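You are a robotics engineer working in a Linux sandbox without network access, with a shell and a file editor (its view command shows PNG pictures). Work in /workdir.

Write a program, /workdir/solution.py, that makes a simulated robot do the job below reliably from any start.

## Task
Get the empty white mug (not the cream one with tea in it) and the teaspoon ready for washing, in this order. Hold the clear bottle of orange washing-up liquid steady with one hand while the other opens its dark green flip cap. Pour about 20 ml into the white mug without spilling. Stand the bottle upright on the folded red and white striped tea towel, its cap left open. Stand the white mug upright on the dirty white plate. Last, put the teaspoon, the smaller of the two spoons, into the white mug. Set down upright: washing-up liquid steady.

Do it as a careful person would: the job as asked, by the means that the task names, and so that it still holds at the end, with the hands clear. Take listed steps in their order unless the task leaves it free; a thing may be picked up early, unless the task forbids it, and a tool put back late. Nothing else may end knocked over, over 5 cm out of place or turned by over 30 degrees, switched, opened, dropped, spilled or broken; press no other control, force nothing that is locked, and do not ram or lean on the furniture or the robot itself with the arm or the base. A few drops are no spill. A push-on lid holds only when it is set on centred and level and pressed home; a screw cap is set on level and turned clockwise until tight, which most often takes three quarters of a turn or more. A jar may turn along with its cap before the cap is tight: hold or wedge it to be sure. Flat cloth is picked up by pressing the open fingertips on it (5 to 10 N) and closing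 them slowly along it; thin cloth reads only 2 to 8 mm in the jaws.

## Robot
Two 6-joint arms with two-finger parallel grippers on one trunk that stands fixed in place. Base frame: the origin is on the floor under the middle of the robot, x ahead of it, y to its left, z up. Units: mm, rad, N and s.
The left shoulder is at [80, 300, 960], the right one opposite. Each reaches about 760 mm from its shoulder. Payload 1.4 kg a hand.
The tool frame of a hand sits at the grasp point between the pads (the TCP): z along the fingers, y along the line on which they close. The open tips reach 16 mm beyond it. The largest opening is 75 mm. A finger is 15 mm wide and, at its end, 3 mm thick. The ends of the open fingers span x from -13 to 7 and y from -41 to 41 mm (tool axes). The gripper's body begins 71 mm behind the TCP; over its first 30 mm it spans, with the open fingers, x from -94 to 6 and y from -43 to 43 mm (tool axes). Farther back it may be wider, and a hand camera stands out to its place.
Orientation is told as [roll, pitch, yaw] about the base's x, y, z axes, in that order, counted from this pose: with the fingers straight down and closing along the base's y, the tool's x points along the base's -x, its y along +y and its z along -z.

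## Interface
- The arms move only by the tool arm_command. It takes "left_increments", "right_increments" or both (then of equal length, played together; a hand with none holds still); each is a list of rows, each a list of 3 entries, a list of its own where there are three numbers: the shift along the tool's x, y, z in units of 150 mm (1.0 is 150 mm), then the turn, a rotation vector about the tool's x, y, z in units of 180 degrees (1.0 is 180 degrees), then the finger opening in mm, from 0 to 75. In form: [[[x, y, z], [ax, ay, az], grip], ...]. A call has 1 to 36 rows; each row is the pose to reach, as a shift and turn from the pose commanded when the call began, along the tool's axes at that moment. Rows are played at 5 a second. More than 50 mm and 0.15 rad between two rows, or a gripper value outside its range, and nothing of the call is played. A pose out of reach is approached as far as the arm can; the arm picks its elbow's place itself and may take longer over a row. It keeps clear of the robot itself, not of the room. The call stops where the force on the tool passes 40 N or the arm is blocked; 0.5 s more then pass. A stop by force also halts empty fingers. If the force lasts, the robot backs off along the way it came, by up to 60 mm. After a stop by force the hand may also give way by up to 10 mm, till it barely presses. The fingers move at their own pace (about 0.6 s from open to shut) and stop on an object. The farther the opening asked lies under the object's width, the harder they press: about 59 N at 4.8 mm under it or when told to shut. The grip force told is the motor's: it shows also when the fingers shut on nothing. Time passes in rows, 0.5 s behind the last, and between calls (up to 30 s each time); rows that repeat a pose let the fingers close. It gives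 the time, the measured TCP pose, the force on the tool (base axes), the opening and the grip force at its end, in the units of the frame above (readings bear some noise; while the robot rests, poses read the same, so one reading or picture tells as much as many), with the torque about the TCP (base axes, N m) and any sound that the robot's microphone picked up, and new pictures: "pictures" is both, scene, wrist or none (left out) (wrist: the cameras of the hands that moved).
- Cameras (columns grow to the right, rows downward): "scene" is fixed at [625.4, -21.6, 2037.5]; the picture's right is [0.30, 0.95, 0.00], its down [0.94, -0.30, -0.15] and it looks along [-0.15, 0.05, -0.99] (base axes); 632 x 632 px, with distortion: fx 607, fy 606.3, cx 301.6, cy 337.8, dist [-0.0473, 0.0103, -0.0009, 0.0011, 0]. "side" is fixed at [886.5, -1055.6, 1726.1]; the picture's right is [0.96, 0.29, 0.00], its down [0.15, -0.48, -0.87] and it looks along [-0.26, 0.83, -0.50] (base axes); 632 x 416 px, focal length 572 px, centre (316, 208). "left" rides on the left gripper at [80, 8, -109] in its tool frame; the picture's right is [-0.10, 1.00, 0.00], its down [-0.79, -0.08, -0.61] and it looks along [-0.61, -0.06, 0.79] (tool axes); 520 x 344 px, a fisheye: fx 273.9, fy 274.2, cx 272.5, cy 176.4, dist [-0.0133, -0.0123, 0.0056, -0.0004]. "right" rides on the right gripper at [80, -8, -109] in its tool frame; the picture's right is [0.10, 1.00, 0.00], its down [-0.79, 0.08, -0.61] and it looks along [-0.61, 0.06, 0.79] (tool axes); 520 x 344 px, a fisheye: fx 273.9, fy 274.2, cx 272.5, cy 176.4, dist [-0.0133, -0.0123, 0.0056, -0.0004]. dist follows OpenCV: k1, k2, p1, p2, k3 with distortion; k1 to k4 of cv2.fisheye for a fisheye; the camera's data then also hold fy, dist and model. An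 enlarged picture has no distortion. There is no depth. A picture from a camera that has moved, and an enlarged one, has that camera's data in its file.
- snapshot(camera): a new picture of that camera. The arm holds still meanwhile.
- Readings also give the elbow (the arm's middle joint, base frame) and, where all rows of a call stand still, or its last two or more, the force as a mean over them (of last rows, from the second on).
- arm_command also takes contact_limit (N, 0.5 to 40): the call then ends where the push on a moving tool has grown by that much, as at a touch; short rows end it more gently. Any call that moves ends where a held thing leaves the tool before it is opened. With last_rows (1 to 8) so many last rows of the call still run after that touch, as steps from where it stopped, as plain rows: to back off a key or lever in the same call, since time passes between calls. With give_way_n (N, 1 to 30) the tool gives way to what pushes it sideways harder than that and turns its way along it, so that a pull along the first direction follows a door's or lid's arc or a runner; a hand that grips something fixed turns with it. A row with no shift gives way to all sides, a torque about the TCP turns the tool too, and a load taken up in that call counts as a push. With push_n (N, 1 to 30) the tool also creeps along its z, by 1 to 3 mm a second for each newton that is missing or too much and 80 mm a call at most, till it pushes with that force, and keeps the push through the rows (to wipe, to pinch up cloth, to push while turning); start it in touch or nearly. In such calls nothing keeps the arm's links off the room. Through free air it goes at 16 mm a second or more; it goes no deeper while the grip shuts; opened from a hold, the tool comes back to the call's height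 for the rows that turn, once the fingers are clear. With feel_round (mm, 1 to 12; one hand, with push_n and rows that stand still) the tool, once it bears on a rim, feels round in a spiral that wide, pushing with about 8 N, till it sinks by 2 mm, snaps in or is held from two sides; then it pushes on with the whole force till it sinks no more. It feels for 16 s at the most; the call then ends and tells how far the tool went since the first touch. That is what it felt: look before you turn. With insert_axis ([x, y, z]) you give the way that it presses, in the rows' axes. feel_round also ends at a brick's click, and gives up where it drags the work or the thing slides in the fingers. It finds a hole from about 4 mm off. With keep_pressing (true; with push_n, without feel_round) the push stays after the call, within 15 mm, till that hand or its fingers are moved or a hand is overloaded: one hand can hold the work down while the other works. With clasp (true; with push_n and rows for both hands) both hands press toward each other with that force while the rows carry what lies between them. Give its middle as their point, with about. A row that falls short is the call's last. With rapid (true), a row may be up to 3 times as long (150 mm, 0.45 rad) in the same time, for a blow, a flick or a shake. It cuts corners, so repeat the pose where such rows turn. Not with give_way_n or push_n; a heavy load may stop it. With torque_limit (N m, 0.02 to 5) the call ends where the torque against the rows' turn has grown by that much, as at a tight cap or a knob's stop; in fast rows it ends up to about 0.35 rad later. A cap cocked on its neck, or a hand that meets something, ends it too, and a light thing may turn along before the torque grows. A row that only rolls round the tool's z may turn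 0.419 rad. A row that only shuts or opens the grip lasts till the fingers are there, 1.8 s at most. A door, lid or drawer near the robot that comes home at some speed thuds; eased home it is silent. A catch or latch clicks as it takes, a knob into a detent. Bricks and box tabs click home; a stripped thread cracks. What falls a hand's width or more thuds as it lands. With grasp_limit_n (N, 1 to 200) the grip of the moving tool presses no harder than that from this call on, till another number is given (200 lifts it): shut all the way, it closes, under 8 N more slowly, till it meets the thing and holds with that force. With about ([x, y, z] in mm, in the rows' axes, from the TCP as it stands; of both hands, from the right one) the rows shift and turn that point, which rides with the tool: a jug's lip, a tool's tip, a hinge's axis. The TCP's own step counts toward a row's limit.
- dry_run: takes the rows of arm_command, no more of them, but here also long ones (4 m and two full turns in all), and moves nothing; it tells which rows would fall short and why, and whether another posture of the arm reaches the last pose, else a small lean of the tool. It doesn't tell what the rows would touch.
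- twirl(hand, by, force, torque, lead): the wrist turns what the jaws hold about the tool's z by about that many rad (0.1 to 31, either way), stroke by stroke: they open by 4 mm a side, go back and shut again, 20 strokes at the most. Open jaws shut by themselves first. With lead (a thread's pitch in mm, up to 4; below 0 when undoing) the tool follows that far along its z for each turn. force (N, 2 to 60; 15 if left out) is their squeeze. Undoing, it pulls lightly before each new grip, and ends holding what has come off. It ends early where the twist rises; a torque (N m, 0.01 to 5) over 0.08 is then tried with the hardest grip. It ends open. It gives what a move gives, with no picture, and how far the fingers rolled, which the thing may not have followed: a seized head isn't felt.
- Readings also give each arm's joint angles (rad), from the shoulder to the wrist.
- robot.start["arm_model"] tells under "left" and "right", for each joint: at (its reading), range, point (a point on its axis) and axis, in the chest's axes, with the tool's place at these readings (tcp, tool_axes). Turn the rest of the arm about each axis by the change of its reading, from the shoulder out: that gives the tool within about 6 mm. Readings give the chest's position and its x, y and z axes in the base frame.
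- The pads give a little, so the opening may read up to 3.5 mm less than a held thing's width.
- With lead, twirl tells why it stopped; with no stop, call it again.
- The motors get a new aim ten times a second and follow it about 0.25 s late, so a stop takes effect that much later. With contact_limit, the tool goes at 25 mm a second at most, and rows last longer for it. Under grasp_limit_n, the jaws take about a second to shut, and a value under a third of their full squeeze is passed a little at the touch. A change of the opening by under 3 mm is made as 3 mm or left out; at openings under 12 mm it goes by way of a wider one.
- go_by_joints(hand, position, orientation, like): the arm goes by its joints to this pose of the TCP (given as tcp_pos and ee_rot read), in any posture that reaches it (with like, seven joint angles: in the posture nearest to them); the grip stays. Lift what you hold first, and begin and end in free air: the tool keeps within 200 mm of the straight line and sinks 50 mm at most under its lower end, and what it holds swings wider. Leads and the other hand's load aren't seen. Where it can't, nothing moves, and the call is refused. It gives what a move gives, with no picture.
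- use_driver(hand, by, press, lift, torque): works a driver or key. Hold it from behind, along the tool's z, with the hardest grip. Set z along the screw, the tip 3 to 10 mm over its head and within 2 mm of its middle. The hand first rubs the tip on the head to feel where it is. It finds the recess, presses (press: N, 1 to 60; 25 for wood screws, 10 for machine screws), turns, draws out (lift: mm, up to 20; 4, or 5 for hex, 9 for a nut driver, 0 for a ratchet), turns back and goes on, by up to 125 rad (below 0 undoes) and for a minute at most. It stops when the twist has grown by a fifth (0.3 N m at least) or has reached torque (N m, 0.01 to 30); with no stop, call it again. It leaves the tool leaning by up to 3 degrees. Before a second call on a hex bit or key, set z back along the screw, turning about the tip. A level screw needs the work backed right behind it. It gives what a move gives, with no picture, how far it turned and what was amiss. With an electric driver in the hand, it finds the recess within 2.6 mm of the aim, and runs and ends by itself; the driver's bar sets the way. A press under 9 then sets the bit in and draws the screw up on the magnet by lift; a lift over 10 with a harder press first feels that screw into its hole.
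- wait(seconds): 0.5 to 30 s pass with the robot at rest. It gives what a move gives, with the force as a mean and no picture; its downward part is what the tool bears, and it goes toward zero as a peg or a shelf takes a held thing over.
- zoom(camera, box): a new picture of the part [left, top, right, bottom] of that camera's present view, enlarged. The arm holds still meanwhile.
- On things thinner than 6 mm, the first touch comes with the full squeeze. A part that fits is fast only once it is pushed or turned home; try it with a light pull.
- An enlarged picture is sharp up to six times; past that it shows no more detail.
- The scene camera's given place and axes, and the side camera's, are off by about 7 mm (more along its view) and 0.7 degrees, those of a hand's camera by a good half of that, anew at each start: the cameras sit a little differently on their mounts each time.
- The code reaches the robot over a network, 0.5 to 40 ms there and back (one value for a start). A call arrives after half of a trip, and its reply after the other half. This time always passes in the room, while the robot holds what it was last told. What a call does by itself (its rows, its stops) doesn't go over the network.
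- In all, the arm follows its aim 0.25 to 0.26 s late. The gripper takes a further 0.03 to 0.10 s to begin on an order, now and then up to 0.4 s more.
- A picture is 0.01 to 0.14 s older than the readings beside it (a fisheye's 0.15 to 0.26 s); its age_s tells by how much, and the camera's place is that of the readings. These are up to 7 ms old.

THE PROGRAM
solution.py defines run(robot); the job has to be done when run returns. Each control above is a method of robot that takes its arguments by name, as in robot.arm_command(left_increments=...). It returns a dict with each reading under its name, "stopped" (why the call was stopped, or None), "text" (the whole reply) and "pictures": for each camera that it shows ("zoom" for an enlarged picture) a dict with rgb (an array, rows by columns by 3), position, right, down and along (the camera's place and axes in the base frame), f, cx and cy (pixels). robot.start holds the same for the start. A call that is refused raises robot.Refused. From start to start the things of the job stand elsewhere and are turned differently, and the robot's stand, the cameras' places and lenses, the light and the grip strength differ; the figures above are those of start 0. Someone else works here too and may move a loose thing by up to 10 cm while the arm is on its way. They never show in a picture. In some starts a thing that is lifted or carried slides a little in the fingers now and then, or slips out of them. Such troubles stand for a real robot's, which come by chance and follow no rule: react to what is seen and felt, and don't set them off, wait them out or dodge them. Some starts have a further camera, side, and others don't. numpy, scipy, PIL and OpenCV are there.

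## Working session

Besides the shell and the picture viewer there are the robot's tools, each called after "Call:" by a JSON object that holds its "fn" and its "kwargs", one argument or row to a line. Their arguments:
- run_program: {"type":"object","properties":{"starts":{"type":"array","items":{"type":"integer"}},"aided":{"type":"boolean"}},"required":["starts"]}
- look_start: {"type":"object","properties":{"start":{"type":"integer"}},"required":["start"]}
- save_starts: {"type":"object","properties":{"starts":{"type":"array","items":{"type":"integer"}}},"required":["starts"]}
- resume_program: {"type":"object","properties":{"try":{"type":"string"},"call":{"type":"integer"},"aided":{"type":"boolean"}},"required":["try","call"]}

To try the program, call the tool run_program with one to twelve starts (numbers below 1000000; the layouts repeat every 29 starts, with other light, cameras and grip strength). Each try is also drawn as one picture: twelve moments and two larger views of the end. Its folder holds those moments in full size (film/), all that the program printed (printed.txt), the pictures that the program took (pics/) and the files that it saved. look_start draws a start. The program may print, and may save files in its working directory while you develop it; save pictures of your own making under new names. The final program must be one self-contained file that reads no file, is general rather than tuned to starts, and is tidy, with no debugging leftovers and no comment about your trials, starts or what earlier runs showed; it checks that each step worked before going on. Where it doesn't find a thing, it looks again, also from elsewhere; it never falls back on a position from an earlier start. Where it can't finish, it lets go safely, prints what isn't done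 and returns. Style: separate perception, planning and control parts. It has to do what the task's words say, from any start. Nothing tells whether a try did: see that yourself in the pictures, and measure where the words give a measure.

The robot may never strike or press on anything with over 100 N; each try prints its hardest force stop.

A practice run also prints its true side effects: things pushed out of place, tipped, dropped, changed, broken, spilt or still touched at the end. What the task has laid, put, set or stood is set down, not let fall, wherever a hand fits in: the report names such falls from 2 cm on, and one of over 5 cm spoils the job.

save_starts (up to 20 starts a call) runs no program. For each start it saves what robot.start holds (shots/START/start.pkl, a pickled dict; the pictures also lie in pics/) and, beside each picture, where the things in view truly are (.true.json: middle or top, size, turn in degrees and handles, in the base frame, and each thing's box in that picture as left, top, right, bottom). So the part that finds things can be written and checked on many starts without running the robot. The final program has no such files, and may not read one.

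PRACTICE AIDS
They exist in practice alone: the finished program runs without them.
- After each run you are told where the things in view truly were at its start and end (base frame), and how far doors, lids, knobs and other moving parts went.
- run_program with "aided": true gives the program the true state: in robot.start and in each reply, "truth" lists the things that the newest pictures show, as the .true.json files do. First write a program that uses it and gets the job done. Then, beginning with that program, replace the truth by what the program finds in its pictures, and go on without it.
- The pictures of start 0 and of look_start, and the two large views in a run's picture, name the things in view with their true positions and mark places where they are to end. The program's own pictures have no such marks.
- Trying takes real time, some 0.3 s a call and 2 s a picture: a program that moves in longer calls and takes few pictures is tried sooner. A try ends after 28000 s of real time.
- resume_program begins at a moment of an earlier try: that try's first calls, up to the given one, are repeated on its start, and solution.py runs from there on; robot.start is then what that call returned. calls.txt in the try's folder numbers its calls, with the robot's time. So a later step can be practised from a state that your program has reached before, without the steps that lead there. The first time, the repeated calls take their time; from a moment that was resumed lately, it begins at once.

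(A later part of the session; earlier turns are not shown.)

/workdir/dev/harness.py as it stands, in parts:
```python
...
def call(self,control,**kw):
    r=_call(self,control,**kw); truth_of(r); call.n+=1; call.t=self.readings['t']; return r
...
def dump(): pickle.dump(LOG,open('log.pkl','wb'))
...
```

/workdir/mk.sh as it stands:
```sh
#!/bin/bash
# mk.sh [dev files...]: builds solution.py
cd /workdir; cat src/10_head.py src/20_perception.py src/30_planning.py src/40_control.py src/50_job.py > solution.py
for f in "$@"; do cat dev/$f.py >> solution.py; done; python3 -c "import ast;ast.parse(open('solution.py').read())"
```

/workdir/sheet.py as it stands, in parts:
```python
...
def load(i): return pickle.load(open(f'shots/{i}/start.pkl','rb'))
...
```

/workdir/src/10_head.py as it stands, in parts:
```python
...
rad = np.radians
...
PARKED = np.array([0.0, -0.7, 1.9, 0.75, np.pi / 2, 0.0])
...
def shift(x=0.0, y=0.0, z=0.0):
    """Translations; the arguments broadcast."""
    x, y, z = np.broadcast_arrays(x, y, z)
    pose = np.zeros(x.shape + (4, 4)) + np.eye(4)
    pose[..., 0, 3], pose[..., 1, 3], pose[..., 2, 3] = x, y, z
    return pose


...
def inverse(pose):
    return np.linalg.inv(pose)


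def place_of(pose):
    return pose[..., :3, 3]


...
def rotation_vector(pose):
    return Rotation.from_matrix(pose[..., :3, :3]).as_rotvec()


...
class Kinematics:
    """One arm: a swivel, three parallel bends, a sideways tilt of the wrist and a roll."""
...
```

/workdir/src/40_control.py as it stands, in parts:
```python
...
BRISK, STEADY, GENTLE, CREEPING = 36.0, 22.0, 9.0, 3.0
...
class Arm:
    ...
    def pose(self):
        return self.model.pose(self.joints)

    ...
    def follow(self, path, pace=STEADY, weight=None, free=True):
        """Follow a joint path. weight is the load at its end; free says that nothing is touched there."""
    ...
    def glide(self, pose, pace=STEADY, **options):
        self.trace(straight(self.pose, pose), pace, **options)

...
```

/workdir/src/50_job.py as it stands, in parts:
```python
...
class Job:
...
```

```bash
cd /workdir && for r in 039_start3:54 039_start5:57; do n=${r#*:}; awk -v n=$n '$1<=n && $1>n-10' runs/${r%:*}/trace.txt | cut -c1-300 | sed 's/<run[^ ]*//; s/  */ /g; s/F \[.*\] gap/gap/'; echo; done; cat dev/e3.py dev/e4.py | head -70
```

```text
45 63.1 r 6 go<open_cap at [ 450.3 79.8 1139.9] y98 p5 lag [ 0. 3.2 -2.4] [ 0.2 0.8 -0.2 -1.1 -0.7 0.5] q [ 27 28 69 7 19 -14] w 0.0 b [ 0.1 0.3 -0.1 0.2 0. -0.2] gap 60.0 
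48 65.3 r 3 glide<settle<open_cap at [ 444. 75.4 1135.8] y99 p4 lag [-1.3 -1.9 3.6] [-0.2 -0.4 -0.1 0.2 -0.6 -0.6] q [ 27 27 72 4 18 -13] w 0.0 b [ 0. 0.3 0.1 -0.2 -0.2 -0. ] gap 60.0 
49 66.1 r 1 glide<settle<open_cap at [ 444. 75.2 1139. ] y99 p4 lag [-1.5 -2. 5.6] [-0.2 -0.4 -0.4 0.4 -0.5 -0.2] q [ 27 27 71 5 18 -14] w 0.0 b [ 0. 0.2 -0.2 0.3 -0.2 -0.5] gap 60.0 
50 68.0 r 7 glide<open_cap at [ 437. 116.1 1134.8] y100 p4 lag [ 2.8 3.6 -2. ] [ 0.2 0.8 -0.6 -0.8 0.5 0.8] q [ 32 30 67 3 22 -11] w 0.0 b [ 0.1 0.1 -0.1 0.1 -0.2 -0.2] gap 60.0 
53 69.9 r 1 glide<settle<open_cap at [ 439.2 116.1 1137.5] y99 p4 lag [ 1.6 3.6 -2.7] [ 0.3 0.8 -0.6 -0.2 0.4 0.4] q [ 32 30 67 2 22 -11] w 0.0 b [ 0. 0.2 -0.1 -0.1 0. 0.1] gap 60.0 
54 71.4 r 3 fingers<open_cap at [ 441.4 117. 1138.8] y99 p4 lag [-0.6 2.7 -4. ] [ 0.3 0.5 -0.2 0.2 -0. -0.2] q [ 32 31 67 2 23 -10] w 0.0 b [ 0. 0.2 -0.1 0.1 0.1 0.1] gap 0.0 

49 67.4 l 3 glide<settle<open_cap at [ 476.9 166.6 1134. ] y-65 p5 lag [-2.6 -1.1 3.5] [ 0. -0.5 0.3 -0.7 -0.5 0. ] q [ -2 0 105 -3 23 -14] w 0.0 b [-0. 0.1 -0.1 -0.3 0.1 0.1] gap 60.2 
50 69.3 l 7 glide<open_cap at [ 495. 130.8 1131.1] y-65 p5 lag [ 3.7 -1.3 1.7] [ 0.1 0.6 -0.3 -1.5 0.2 0.4] q [ 3 4 102 -6 28 -12] w 0.0 b [-0.1 0. -0.1 -0.2 -0.1 -0.1] gap 60.2 
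53 71.1 l 1 glide<settle<open_cap at [ 495.6 129.8 1134. ] y-65 p4 lag [-2.2 -0.9 1.3] [ 0.2 -0.6 0.6 -0.5 0.2 0.2] q [ 3 4 103 -8 28 -12] w 0.0 b [-0.1 0. 0. -0.6 -0.1 -0. ] gap 60.2 
54 71.8 l 1 glide<settle<open_cap at [ 493.8 129.9 1127.6] y-65 p5 lag [-1.9 -0.7 4.1] [ 0.1 -0.6 0.2 -0.5 -0.1 -0.1] q [ 3 4 103 -6 28 -12] w 0.0 b [-0.1 -0. 0.1 -0.3 -0.2 -0.1] gap 60.2 
55 72.9 l 3 glide<settle<open_cap at [ 493.7 128.8 1134.3] y-65 p4 lag [-1.3 -1. 9.1] [ 0.1 -0.5 -0.5 -0.5 -0.3 0. ] q [ 3 4 103 -8 28 -11] w 0.0 b [-0.1 -0. -0.1 -0.6 -0.3 0.1] gap 60.2 
56 73.6 l 1 glide<settle<open_cap at [ 494.4 129.1 1132.6] y-65 p5 lag [-0.8 0.3 6.9] [-0. -0.5 -0.3 -0.3 -0. 0.2] q [ 3 4 103 -6 28 -12] w 0.0 b [-0.1 -0. -0.1 -0.3 -0.1 -0.1] gap 60.2 
57 75.1 l 3 fingers<open_cap at [ 496.8 131.3 1143.6] y-64 p4 lag [-3.1 -1.9 -4.1] [ 0.1 0.1 0.4 0.5 -0.6 0.2] q [ 3 4 102 -7 29 -12] w 0.0 b [-0.2 -0. 0. -0.6 -0.2 0.2] gap 0.0 

def run(robot):
    b=Bot2(robot); b.grip['right']=0
    b.snap('left'); b.snap('scene'); 
    h='left'; up=np.array([0,0,1.])
    def show(z=True):
        if z: b.zoom(h,b.pose(h)[0]+b.pose(h)[1]@[0,0,10],80,cam=b.snap(h))
        t=b.true('washing-up liquid bottle'); print('   lid',b.true('flip lid')['now'],t['centre'],t['tilt'],t['yaw'],b.s['right_force'],b.s['right_tcp_pos'],b.s['left_wrist_torque'],b.s['left_force'])
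    b.rel(h,[-40,100,30]); b.move(h,[470,80,1150],aim(-65,5))
    b.fingers('right',0,grasp_limit_n=200)
    b.rel('right',up*25,learn=False); show(False); b.move('right',[480,-40,1055],aim(80,3),learn=False); show(False); b.move('right',[480,-40,1025],aim(80,5),learn=False); show(False)
    L=b.true('flip lid'); piv=np.array(L['pivot']); ax=np.array(L['axis']); ax/=np.linalg.norm(ax); C=np.array(L['centre'])
    for yaw,pitch in ((-70,5),):
        R=aim(yaw,pitch); f=Rz(rad(yaw))[:,0]
        P=C+f*10+up*0-R@[7,0,16]
        b.fingers(h,60); b.move(h,P-f*40+up*10,R)
        b.move(h,P,R,fix=3); show(); b.zoom('scene',C,40)
        b.fingers(h,0); show()
        p0,R0=b.pose(h)
        for a in (5,10,15,20,30,40):
            Q=rv(ax*rad(a)); b.move(h,piv+Q@(p0-piv),Q@R0,learn=False); show(a%10==0)
        o=b.fingers(h,60); show(); b.rel(h,-f*50); show()
def run(robot):
    b=Bot(robot); rec=[]
    cmd={h:b.pose(h) for h in SG}
    def go(qs,grip=75):
        kw={}
        for h in qs:
            p0,R0=cmd[h]; P=[fk(h,q)[:2] for q in qs[h]]
            kw[h+'_increments']=[[(R0.T@(p-p0)/150).tolist(),(lg(R0.T@R)/np.pi).tolist(),grip] for p,R in P]; cmd[h]=P[-1]
        b.upd(robot.arm_command(**kw))
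        rec.append({h:(ik(h,*cmd[h])[0],b.q(h),ik(h,*b.pose(h))[0],b.s[h+'_force'],b.s[h+'_wrist_torque'],b.s['t']) for h in SG})
    def to(T,n):
        go({h:np.linspace(ik(h,*cmd[h])[0],T[h],n+1)[1:] for h in T})
    to({h:ik(h,cmd[h][0]+[-30,0,140],cmd[h][1])[0] for h in SG},8)
    Q={h:ik(h,np.array([480,-SG[h]*300,1180.]),aim(0,10))[0] for h in SG}
    to(Q,20)
    for j in range(6):
        for d in (0.01,0.02,0.03,0.04,0.06,0.05,0.04,0.03,0.02,0.01,0.0):
            to({h:Q[h]+np.eye(6)[j]*d for h in SG},1)
    for k in range(3): to(Q,5)
    b.upd(robot.wait(seconds=5)); to(Q,1)
    go({h:[Q[h]]*5 for h in SG},0); go({h:[Q[h]]*5 for h in SG},30); to(Q,2)
    rng=np.random.default_rng(0)
    for k in range(30):
        T={}
        for h in SG:
            while 1:
                q,m,r=ik(h,np.array([rng.uniform(400,720),-SG[h]*rng.uniform(220,400),rng.uniform(1130,1250)]),aim(rng.uniform(-40,40),rng.uniform(-10,40),rng.uniform(-80,80)))
                if m>0.1 and r>10: break
            T[h]=q
        n=int(max(np.abs(T[h]-ik(h,*cmd[h])[0]).max() for h in SG)/0.07)+8
        to(T,min(n,36))
    pickle.dump(rec,open('rec.pkl','wb'))
```

```bash
cd /workdir && cat > dev/f1.py <<'EOF'

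import pickle
np.set_printoptions(precision=2,suppress=True,linewidth=200)
def run(robot):
    j=Job(robot); rs=np.random.default_rng(0); rec=[]
    for arm in j.arms:
        arm.glide(shift(-30, 0, 125) @ arm.pose, BRISK); arm.follow(np.linspace(arm.joints, PARKED, 30), BRISK)
    Q=rad([0,10,80,5,30,-12])
    for arm in j.arms: arm.follow(np.linspace(arm.joints,Q,30),BRISK)
    def both(aims,tag):
        kw={}
        for arm in j.arms:
            kw[arm.side+'_increments']=[[(place_of(m)/150).tolist(),(rotation_vector(m)/np.pi).tolist(),60.] for m in inverse(arm.nominal.pose(arm.aim))@arm.nominal.pose(aims)]; arm.aim=aims[-1]
        j.link.call('arm_command',**kw); rec.append((tag,aims[-1],[a.joints for a in j.arms]))
    for k in range(50): both(np.array([Q+rad(rs.uniform(-1,1,6))]),'rand')
    for d in list(np.arange(-1.2,1.3,.15))+list(np.arange(1.2,-1.3,-.15)): both(np.array([Q+rad(d)]),'ramp')
    for k in range(10):
        T=Q+rad(rs.uniform(-1,1,6)); amp=np.linspace(1.3,0.1,10)*(-1)**np.arange(10)
        both(np.array([T+rad(a)*np.array([1,1,-1,1,1,1]) for a in amp]+[T]),'dither1')
    for k in range(10):
        T=Q+rad(rs.uniform(-1,1,6)); amp=np.repeat(np.linspace(1.0,0.1,8)*(-1)**np.arange(8),2)
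        both(np.array([T+rad(a)*np.array([1,1,-1,1,1,1]) for a in amp]+[T]),'dither2')
    for k in range(10):
        T=Q+rad(rs.uniform(-1,1,6)); amp=[2.,2.,1.4,.9,.5,.2,0]
        both(np.array([T+rad(a)*np.array([1,1,-1,1,1,1]) for a in amp]+[T]),'oneway')
    pickle.dump(rec,open('rec.pkl','wb'))
EOF
./mk.sh f1
```

```text
(no output)
```

Call:
{"fn": "run_program", "kwargs": {
  "starts": [5],
  "aided": true
}}

```text
start 5: the program ran to its end; ended at 164 s after 120 calls; force stops 0; side effects: none; picture: runs/045_start5/film.png
truly, at the start (base frame, mm): washing-up liquid bottle middle [555.0, 126.0, 1007.0], turned 39.0 degrees; flip lid middle [556.0, 125.0, 1118.0], turned to -0.0 degrees (shut 0.0, open 150.0); mug middle [548.0, 338.0, 947.0], turned 152.0 degrees; folded tea towel middle [738.0, 23.0, 908.0], turned 120.0 degrees; side plate middle [485.0, -186.0, 910.0], turned 89.0 degrees; teaspoon middle [564.0, -403.0, 907.0], turned 14.0 degrees; cutlery drawer middle [609.0, 150.0, 754.0], slid to 0.0 (shut 0.0, open 400.0); tumbler middle [600.0, -570.0, 946.0], turned -90.0 degrees; food cupboard door middle [424.0, -351.0, 503.0], turned to 0.0 degrees (shut 0.0, open 100.0); utensil drawer middle [608.0, 150.0, 600.0], slid to 0.0 (shut 0.0, open 400.0); mug middle [740.0, -370.0, 947.0], turned -125.0 degrees
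truly, at the end (base frame, mm): washing-up liquid bottle middle [555.0, 126.0, 1007.0], turned 39.0 degrees; flip lid middle [556.0, 125.0, 1118.0], turned to -0.0 degrees (shut 0.0, open 150.0); mug middle [548.0, 338.0, 947.0], turned 152.0 degrees; folded tea towel middle [738.0, 23.0, 908.0], turned 120.0 degrees; side plate middle [485.0, -186.0, 910.0], turned 89.0 degrees; teaspoon middle [564.0, -403.0, 907.0], turned 14.0 degrees; mug middle [780.0, -210.0, 947.0], turned -70.0 degrees; cereal bowl middle [815.0, 215.0, 934.0], turned -90.0 degrees; mug middle [740.0, -370.0, 947.0], turned -125.0 degrees; spoon middle [755.0, 335.0, 909.0], turned -16.0 degrees
truly, parts that move: flip lid turns from 0 (shut) to 150 (open) degrees: -0 at the start, -0 to -0 on the way, -0 at the end; cutlery drawer slides from 0 (shut) to 400 (open) mm: 0 at the start, 0 to 0 on the way, 0 at the end; food cupboard door turns from 0 (shut) to 100 (open) degrees: 0 at the start, 0 to 0 on the way, 0 at the end; utensil drawer slides from 0 (shut) to 400 (open) mm: 0 at the start, 0 to 0 on the way, 0 at the end
```

```bash
cd /workdir && python3 - <<'EOF'
import pickle,numpy as np
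for f in ('10_head',): exec(open(f'src/{f}.py').read())
np.set_printoptions(precision=2,suppress=True,linewidth=200)
rec=pickle.load(open('runs/045_start5/rec.pkl','rb')); Q=rad([0,10,80,5,30,-12])
for tag in ('rand','dither1','dither2','oneway'):
    for a,side in enumerate(('left','right')):
        K=Kinematics(side,[0,0,960]); R=[r for r in rec if r[0]==tag]
        e=np.degrees([r[1]-r[2][a] for r in R]); p=np.array([place_of(K.pose(r[1])-K.pose(r[2][a])) for r in R])
        print(tag,side,'mean',e.mean(0),'sd',e.std(0),'tcp',p.mean(0),p.std(0))
import cv2
im=np.full((700,1500,3),255,np.uint8)
for j in range(6):
  for a in (0,1):
    ox,oy=250*j+125,350*a+175
    cv2.line(im,(ox-120,oy),(ox+120,oy),(200,200,200)); cv2.line(im,(ox,oy-170),(ox,oy+170),(200,200,200))
    cv2.line(im,(ox-90,oy+90),(ox+90,oy-90),(200,200,200))
    R=[r for r in rec if r[0]=='rand']
    for p,r in zip(R,R[1:]):
        x=np.degrees(r[1][j]-p[2][a][j]); y=np.degrees(r[2][a][j]-p[2][a][j]); cv2.circle(im,(int(ox+x*60),int(oy-y*60)),2,(255,0,0),-1)
    R=[r for r in rec if r[0]=='ramp']
    P=np.int32([(ox+np.degrees(r[1][j]-Q[j])*60,oy-np.degrees(r[2][a][j]-Q[j])*60) for r in R]); cv2.polylines(im,[P],0,(0,0,255))
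cv2.imwrite('view/a.png',im)
EOF
```

```text
rand left mean [-0.04 -0.09  0.08 -0.4  -0.01  0.16] sd [0.23 0.48 0.4  0.33 0.24 0.29] tcp [-0.11  0.23  1.26] [2.41 1.79 4.97]
rand right mean [ 0.07  0.04 -0.26  0.15  0.05 -0.17] sd [0.23 0.49 0.39 0.37 0.24 0.22] tcp [0.05 0.45 1.1 ] [2.51 1.82 5.27]
dither1 left mean [-0.05 -0.11  0.07 -0.32 -0.07  0.09] sd [0.05 0.16 0.16 0.34 0.1  0.26] tcp [-0.34  0.25  1.27] [0.78 0.44 1.39]
dither1 right mean [ 0.06  0.05 -0.18  0.14  0.04 -0.15] sd [0.05 0.1  0.15 0.24 0.1  0.14] tcp [0.15 0.34 0.51] [0.62 0.37 1.04]
dither2 left mean [-0.02 -0.11  0.09 -0.44 -0.01  0.06] sd [0.04 0.12 0.15 0.28 0.15 0.18] tcp [-0.06  0.13  1.46] [0.71 0.27 1.12]
dither2 right mean [ 0.08  0.06 -0.25  0.24  0.04 -0.19] sd [0.04 0.09 0.1  0.45 0.16 0.22] tcp [0.08 0.5  0.57] [0.61 0.33 1.11]
oneway left mean [-0.29 -0.73  0.33 -0.55 -0.32 -0.4 ] sd [0.09 0.13 0.18 0.28 0.17 0.21] tcp [-2.52  2.09  5.11] [0.63 0.51 0.85]
oneway right mean [-0.2  -0.61  0.2  -0.15 -0.34 -0.46] sd [0.11 0.15 0.19 0.25 0.18 0.17] tcp [-2.63 -1.32  4.04] [0.7  0.61 0.92]
```

View /workdir/view/a.png

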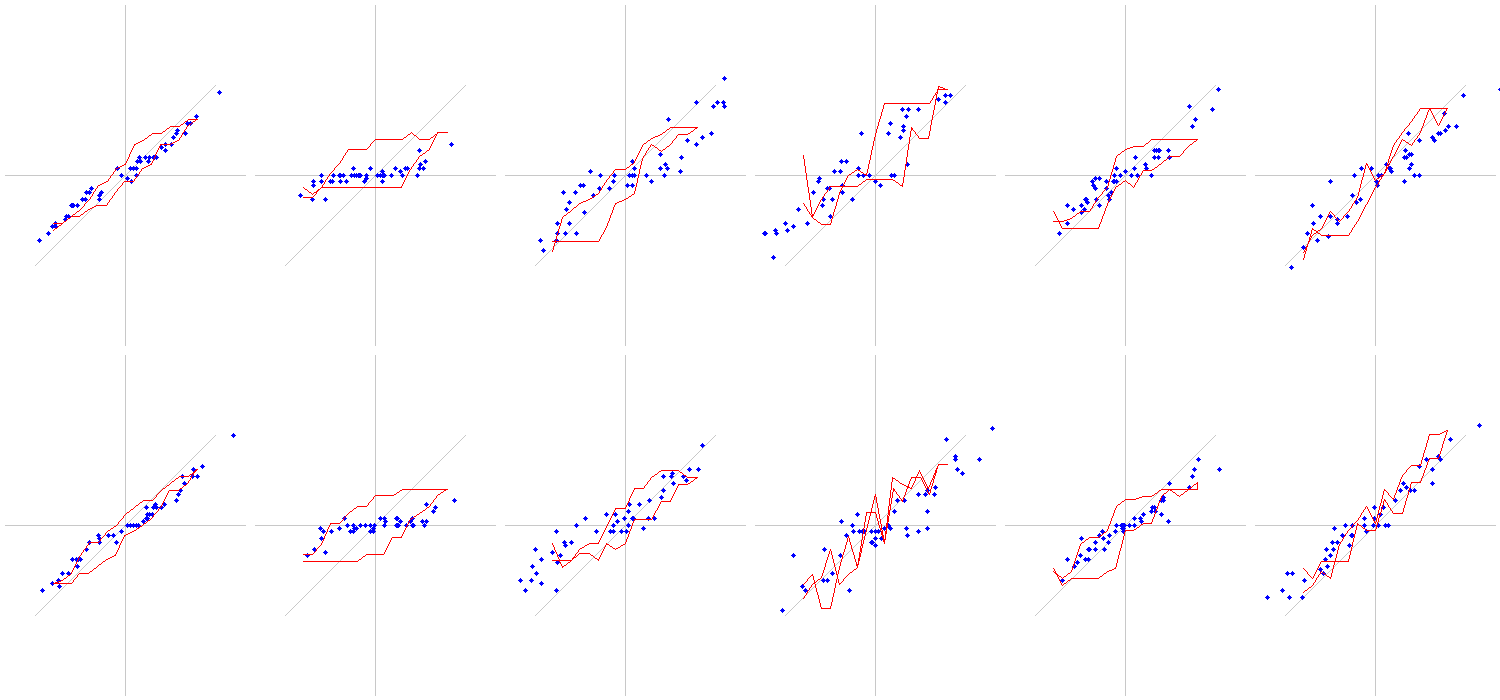

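```bash
cd /workdir && sed -n 58,72p runs/038_start4/calls.txt | tr '\n' ';'; echo; ls runs/038_start4/pics | grep png | tr '\n' ' '; echo; ls runs/038_start8/pics | grep png | tr '\n' ' '; cat runs/038_start4/pics/$(ls runs/038_start4/pics | grep zoom.json | head -1)
```

```text
58 89.7 s arm_command;59 91.1 s arm_command;60 94.5 s arm_command;61 94.5 s zoom;62 97.1 s arm_command;63 99.3 s arm_command;64 103.0 s arm_command;65 103.0 s snapshot;66 103.8 s zoom;67 104.6 s zoom;68 105.3 s zoom;69 105.4 s zoom;70 105.5 s zoom;71 108.8 s arm_command;72 109.8 s wait;
000_left.png 000_right.png 000_scene.png 000_side.png 006_scene.png 007_zoom.png 008_zoom.png 009_zoom.png 010_zoom.png 014_left.png 019_right.png 025_left.png 029_left.png 035_left.png 055_right.png 058_zoom.png 063_zoom.png 075_zoom.png 080_scene.png 081_zoom.png 082_zoom.png 083_zoom.png 084_zoom.png 085_zoom.png 089_left.png 094_right.png 100_left.png 103_left.png 110_left.png 119_scene.png 126_zoom.png 
000_left.png 000_right.png 000_scene.png 000_side.png 006_scene.png 007_zoom.png 008_zoom.png 009_zoom.png 010_zoom.png 014_left.png 019_right.png 025_left.png 029_left.png 034_left.png 051_right.png 055_zoom.png 061_zoom.png 078_scene.png 079_zoom.png 080_zoom.png 084_left.png 086_zoom.png 088_zoom.png 089_zoom.png 090_zoom.png 094_left.png 099_right.png 105_right.png 108_zoom.png 114_zoom.png 125_scene.png 126_zoom.png 127_zoom.png 128_zoom.png 129_zoom.png 130_zoom.png 134_left.png 138_right.png 144_left.png 148_left.png 155_left.png 164_right.png 168_zoom.png 178_zoom.png 186_scene.png 187_zoom.png 188_zoom.png 189_zoom.png 190_zoom.png 193_left.png 198_right.png 203_left.png 207_left.png 214_left.png 220_scene.png 227_zoom.png {"position": [506.3, 363.3, 1998.8], "right": [-0.9998, 0.0199, 0.0], "down":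 [0.0192, 0.963, -0.2688], "along": [-0.0053, -0.2687, -0.9632], "f": 3047.6, "cx": 500.4, "cy": 115.6, "age_s": 0.105}
```

```bash
cd /workdir; ls; wc -l src/*; cat src/10_head.py
```

```text
dev
ed.py
mk.sh
pics
pics.py
runs
scenes
sheet.py
shots
solution.py
src
start0
view
  188 src/10_head.py
  682 src/20_perception.py
  411 src/30_planning.py
  167 src/40_control.py
  280 src/50_job.py
 1728 total
"""Get the white mug and the teaspoon ready for washing.

The file has five parts: geometry, perception, planning, control and the job itself.
Lengths are in mm, angles in rad and forces in N. A pose is a 4x4 matrix in the base frame as the
scene camera measures it; each arm's model is shifted into that frame by what its hand camera sees.
"""
from dataclasses import dataclass, field, replace
from functools import cached_property
from itertools import product

import cv2
import numpy as np
from scipy import ndimage
from scipy.sparse.csgraph import dijkstra
from scipy.spatial.transform import Rotation

# ======================================================================================
# Geometry: the things, poses and the arms' kinematics
# ======================================================================================

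rad = np.radians
UP = np.array([0.0, 0.0, 1.0])
WORKTOP = 900.0

# A thing's frame has its origin where it stands. Its x runs along the bottle's wide side (the
# cap's tab is toward -y, the hinge toward +y), toward the mug's handle or toward the spoon's bowl.
BOTTLE_SECTIONS = ((41.4, 22.4, 4.0), (41.4, 22.4, 162.5), (37.0, 20.3, 178.0))
BOTTLE_THICKNESS = 44.6
FLANGE_RADIUS, COLLAR_RADIUS, COLLAR_FOOT, COLLAR_TOP = 18.2, 15.3, 194.5, 213.5
LID_RADIUS, LID_TOP, HINGE_OFFSET = 12.5, 222.2, 14.0
TAB_REACH, TAB_HALF_WIDTH = 15.8, 6.3
MUG_RADIUS, MUG_BORE, MUG_HEIGHT, MUG_FLOOR = 39.4, 36.1, 95.0, 6.0
PLATE_RADIUS, PLATE_RIM, PLATE_WELL = 100.0, 19.0, 6.0
TOWEL_SIDE, TOWEL_HEIGHT = 160.0, 16.0
SPOON_LENGTH = 140.0
SUPPORT_HEIGHT = {"towel": TOWEL_HEIGHT, "plate": PLATE_WELL}
PARKED = np.array([0.0, -0.7, 1.9, 0.75, np.pi / 2, 0.0])


class Trouble(Exception):
    """A step did not go as planned."""


def shift(x=0.0, y=0.0, z=0.0):
    """Translations; the arguments broadcast."""
    x, y, z = np.broadcast_arrays(x, y, z)
    pose = np.zeros(x.shape + (4, 4)) + np.eye(4)
    pose[..., 0, 3], pose[..., 1, 3], pose[..., 2, 3] = x, y, z
    return pose


def turn(axis, angle):
    """Rotations about the axis "x", "y" or "z"."""
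    i, j = {"x": (1, 2), "y": (2, 0), "z": (0, 1)}[axis]
    pose = np.zeros(np.shape(angle) + (4, 4)) + np.eye(4)
    pose[..., i, i] = pose[..., j, j] = np.cos(angle)
    pose[..., j, i], pose[..., i, j] = np.sin(angle), -np.sin(angle)
    return pose


def standing(x, y, yaw=0.0, z=WORKTOP):
    return shift(x, y, z) @ turn("z", yaw)


def pointing(yaw, pitch):
    """Orientation of a hand whose fingers point toward yaw and downward by pitch."""
    return turn("z", yaw) @ turn("y", np.pi / 2 + np.asarray(pitch))


def inverse(pose):
    return np.linalg.inv(pose)


def place_of(pose):
    return pose[..., :3, 3]


def yaw_of(pose):
    return np.arctan2(pose[..., 1, 0], pose[..., 0, 0])


def transform(pose, points):
    """Points of a pose's frame in the outer frame."""
    points = np.asarray(points, float)
    if points.ndim == 1:
        return pose[..., :3, :3] @ points + pose[..., :3, 3]
    return points @ np.swapaxes(pose[..., :3, :3], -1, -2) + pose[..., None, :3, 3]


def wrap(angle):
    return (angle + np.pi) % (2 * np.pi) - np.pi


def length(vectors):
    return np.linalg.norm(vectors, axis=-1)


def rotation_vector(pose):
    return Rotation.from_matrix(pose[..., :3, :3]).as_rotvec()


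def nudged(pose, centre, twists):
    """A pose after a shift and a turn about a centre, both in the outer frame's axes: [..., 6]."""
    moves = shift(*np.moveaxis(centre + twists[..., :3], -1, 0))
    moves[..., :3, :3] = Rotation.from_rotvec(twists[..., 3:]).as_matrix()
    return moves @ shift(*-centre) @ pose


def straight(start, end):
    """Closely spaced poses on the straight way from one pose to another."""
    spin = rotation_vector(inverse(start) @ end)
    step = place_of(end) - place_of(start)
    share = np.linspace(0, 1, 2 + int(max(length(step) / 8, length(spin) / 0.05)))[:, None]
    poses = shift(*(place_of(start) + share * step).T)
    poses[:, :3, :3] = start[:3, :3] @ Rotation.from_rotvec(share * spin).as_matrix()
    return poses


def through(*poses):
    return np.concatenate([straight(a, b) for a, b in zip(poses, poses[1:])])


class Kinematics:
    """One arm: a swivel, three parallel bends, a sideways tilt of the wrist and a roll."""

    LIMITS = np.array([[-2.583, -1.536, 0.035, -1.536, 0.035, -2.059],
                       [3.019, 2.059, 3.054, 1.536, 3.107, 2.059]])
    SHOULDER, UPPER_ARM, FOREARM, FOREARM_KINK, WRIST = 20.0, 264.0, 252.24, 0.2402, 73.9
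    TOOL = shift(43.8, 0.0, 166.4)
    LEAST_ELBOW_BEND, MOST_WRIST_TILT = 0.22, rad(76)

    def __init__(self, side, chest):
        self.side = side
        self.sign = -1 if side == "left" else 1
        self.mount = np.asarray(chest, float) + [60.0, -300.0 * self.sign, 0.0]
        self.offset, self.zero = np.zeros(3), np.zeros(6)

    @property
    def origin(self):
        return self.mount + self.offset

    def frames(self, joints):
        """The frame behind each joint, and last the tool's."""
        swivel, shoulder, elbow, bend, tilt, roll = np.moveaxis(joints + self.zero, -1, 0)
        links = [turn("z", self.sign * swivel),
                 shift(self.SHOULDER) @ turn("y", shoulder),
                 shift(z=self.UPPER_ARM) @ turn("y", elbow - self.FOREARM_KINK),
                 shift(z=self.FOREARM) @ turn("y", bend + self.FOREARM_KINK),
                 shift(z=self.WRIST) @ turn("x", self.sign * (tilt - np.pi / 2)),
                 turn("z", self.sign * roll),
                 self.TOOL]
        frames = [shift(*self.origin)]
        for link in links:
            frames.append(frames[-1] @ link)
        return frames[1:]

    def pose(self, joints):
        return self.frames(joints)[-1]

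    def solve(self, pose):
        """Joint angles for tool poses, and their slack to the nearest limit (below 0: out of reach)."""
        wrist = place_of(pose @ inverse(self.TOOL)) - self.origin
        swivel = np.arctan2(wrist[..., 1], wrist[..., 0])
        local = turn("z", -swivel) @ pose
        tilt = -np.arcsin(np.clip(local[..., 1, 2], -1, 1))
        roll = np.arctan2(local[..., 1, 0], local[..., 1, 1])
        slope = np.arctan2(local[..., 0, 2], local[..., 2, 2]) % (2 * np.pi)
        out = length(wrist[..., :2]) - self.SHOULDER - self.WRIST * np.sin(slope)
        rise = wrist[..., 2] - self.WRIST * np.cos(slope)
        upper, fore = self.UPPER_ARM, self.FOREARM
        elbow = np.arccos(np.clip((out ** 2 + rise ** 2 - upper ** 2 - fore ** 2) / (2 * upper * fore), -1, 1))
        shoulder = np.arctan2(out, rise) - np.arctan2(fore * np.sin(elbow), upper + fore * np.cos(elbow))
        joints = np.stack([self.sign * swivel, shoulder, elbow + self.FOREARM_KINK,
                           slope - shoulder - elbow - self.FOREARM_KINK,
                           np.pi / 2 + self.sign * tilt, self.sign * roll], -1) - self.zero
        slack = np.minimum(joints - self.LIMITS[0], self.LIMITS[1] - joints).min(-1)
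        return joints, np.minimum.reduce([slack, elbow - self.LEAST_ELBOW_BEND, self.MOST_WRIST_TILT - abs(tilt)])

    def jacobian(self, joints, point):
        """How a point that rides with the tool moves and turns with each joint: [..., joint, 6]."""
        frames = self.frames(joints)
        point = transform(frames[-1], point)
        signs = [self.sign, 1, 1, 1, self.sign, self.sign]
        axes = [sign * frame[..., :3, column] for frame, column, sign in zip(frames, (2, 1, 1, 1, 0, 2), signs)]
        return np.stack([np.concatenate([np.cross(axis, point - place_of(frame)), axis], -1)
                         for frame, axis in zip(frames, axes)], -2)
```

```bash
cd /workdir; cat src/40_control.py
```

```text
# ======================================================================================
# Control: moving the soft arms
# ======================================================================================

BRISK, STEADY, GENTLE, CREEPING = 36.0, 22.0, 9.0, 3.0


class Link:
    """The line to the robot; it keeps the newest readings."""

    def __init__(self, robot):
        self.robot = robot
        self.readings = dict(robot.start)

    def call(self, control, **arguments):
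        try:
            reply = getattr(self.robot, control)(**arguments)
        except self.robot.Refused as refusal:
            raise Trouble(f"{control} was refused: {refusal}") from refusal
        self.readings.update(reply)
        return reply


class Arm:
    """Follows joint paths, aiming beyond them by what friction and the load take away."""

    STIFFNESS = np.array([40.0, 40.0, 40.0, 10.0, 10.0, 10.0])
    FRICTION = np.array([4.0, 9.0, 8.0, 9.0, 6.0, 6.0]) / 1000
    ROWS_PER_CALL, TURN_PER_MM = 36, 0.0036

    def __init__(self, link, side):
        self.link, self.side = link, side
        self.nominal, self.model = (Kinematics(side, link.readings["chest position"]) for _ in range(2))
        self.aim = self.joints
        self.bias = np.zeros(6)
        self.heading = np.zeros(6)
        self.opening = 75.0
        self.weight, self.weight_centre = 0.0, np.zeros(3)
        self.held, self.grasp, self.width = None, None, None
        self.lifted = self.slipped = False

    @property
    def joints(self):
        return np.delete(np.array(self.link.readings[self.side + "_joint angles"]), 2)

    @property
    def pose(self):
        return self.model.pose(self.joints)

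    @property
    def gap(self):
        return self.link.readings[self.side + "_opening"]

    def sag(self, joints):
        """How far each joint gives under one newton of load."""
        return -self.model.jacobian(joints, self.weight_centre)[..., 2] / 1000 / self.STIFFNESS

    def follow(self, path, pace=STEADY, weight=None, free=True):
        """Follow a joint path. weight is the load at its end; free says that nothing is touched there."""
        path = self._paced(path, pace)
        weights = np.linspace(self.weight, self.weight if weight is None else weight, len(path) + 1)[1:]
        self.weight = weights[-1]
        self.play(path + self._lead(path) - weights[:, None] * self.sag(path))
        if free:
            self._learn(path[-1] - self.joints)

    def trace(self, poses, pace=STEADY, **options):
        path, slack = self.model.solve(poses)
        if slack.min() < -0.12:
            raise Trouble(f"the {self.side} hand cannot reach along its way")
        self.follow(path, pace, **options)

    def glide(self, pose, pace=STEADY, **options):
        self.trace(straight(self.pose, pose), pace, **options)

    def settle(self, pose, tolerance=2.0):
        """Come to rest within tolerance of a pose in free air."""
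        for _ in range(4):
            miss = inverse(self.pose) @ pose
            if length(place_of(miss)) < tolerance and length(rotation_vector(miss)) < 0.02:
                return
            self.glide(pose, GENTLE)

    def touch_down(self, pose, above, yielding=3.5):
        """Sink toward a pose in steps, from that far above it, till the hand trails by yielding more than it did."""
        self.glide(shift(z=above) @ pose, GENTLE, free=False)
        lags = [place_of(self.pose - pose)[2] - above]
        for height in np.arange(above - 5, -27, -5):
            self.trace(straight(shift(z=height + 5) @ pose, shift(z=height) @ pose), GENTLE, free=False)
            lags.append(place_of(self.pose - pose)[2] - height)
            if lags[-1] > max(min(lags), 0) + yielding:
                break

    def bear_down(self, depth):
        """Give up the load's weight and aim that much lower than the hand is."""
        self.glide(shift(z=-depth) @ self.pose, GENTLE, weight=0.0, free=False)

    def fingers(self, opening, squeeze=200):
        self.opening = float(opening)
        self._send(np.array([self.aim] * 3), grasp_limit_n=squeeze)

    def take(self, name, grasp):
        self.held, self.grasp, self.width = name, grasp, self.gap
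        self.lifted = self.slipped = False

    def release(self, opening):
        self.held, self.weight = None, 0.0
        self.fingers(opening)

    def play(self, aims, rapid=False):
        """Send the motors through these joint angles, one row each where a row can step that far."""
        aims = np.vstack([self.aim, aims])
        travel, spin = self._steps(aims)
        parts = np.ceil(np.maximum(travel / 48, spin / 0.145).clip(1e-9) / (3 if rapid else 1)).astype(int)
        rows = np.concatenate([np.linspace(a, b, n + 1)[1:] for a, b, n in zip(aims, aims[1:], parts)])
        for batch in np.array_split(rows, -(-len(rows) // self.ROWS_PER_CALL)):
            self._send(batch, rapid=rapid)

    def beat(self, poses):
        """Pass through these poses at five a second."""
        path = self.model.solve(poses)[0]
        self.play(path + self._lead(path) - self.weight * self.sag(path), rapid=True)

    def _send(self, aims, **options):
        rows = [[(place_of(move) / 150).tolist(), (rotation_vector(move) / np.pi).tolist(), self.opening]
                for move in inverse(self.nominal.pose(self.aim)) @ self.nominal.pose(aims)]
        reply = self.link.call("arm_command", **{self.side + "_increments": rows}, **options)
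        self.aim = self.joints + self.bias - self.weight * self.sag(self.joints) if reply["stopped"] else aims[-1]
        if self.held and abs(self.gap - self.width) > 3:
            self.width, self.slipped = self.gap, True
            raise Trouble(f"the {self.held} has slipped")
        if reply["stopped"]:
            raise Trouble(f"the {self.side} arm stopped: {reply['stopped']}")

    def _learn(self, miss):
        """Put a miss down to the load as far as it fits, and else to a bias of the joints."""
        if self.weight > 1:
            sag = self.sag(self.joints)
            extra = -0.6 * (sag @ miss) / (sag @ sag)
            self.weight, miss = self.weight + extra, miss + extra * sag
        self.bias += 0.5 * miss

    def _steps(self, path):
        poses = self.nominal.pose(path)
        moves = inverse(poses[:-1]) @ poses[1:]
        return length(place_of(moves)), length(rotation_vector(moves))

    def _paced(self, path, pace):
        """The path in rows of at most pace mm, eased at both ends."""
        travel, spin = self._steps(path)
        along = np.concatenate([[0], np.cumsum(np.maximum(travel, spin / self.TURN_PER_MM) + 1e-6)])
        count = int(along[-1] / pace + 2.5) if along[-1] > 4 else 1
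        speed = np.minimum(np.minimum(np.arange(count), np.arange(count)[::-1]) + 1, 3)
        marks = np.cumsum(speed) / speed.sum() * along[-1]
        return np.stack([np.interp(marks, along, joint) for joint in path.T], -1)

    def _lead(self, path):
        """The learnt bias, and a lead over friction in the way that each joint last moved."""
        last, leads = self.joints, []
        for joints in path:
            moving = abs(joints - last) > 0.0015
            self.heading = np.where(moving, np.sign(joints - last), self.heading)
            last = np.where(moving, joints, last)
            leads.append(self.bias + self.FRICTION * self.heading)
        return np.array(leads)
```

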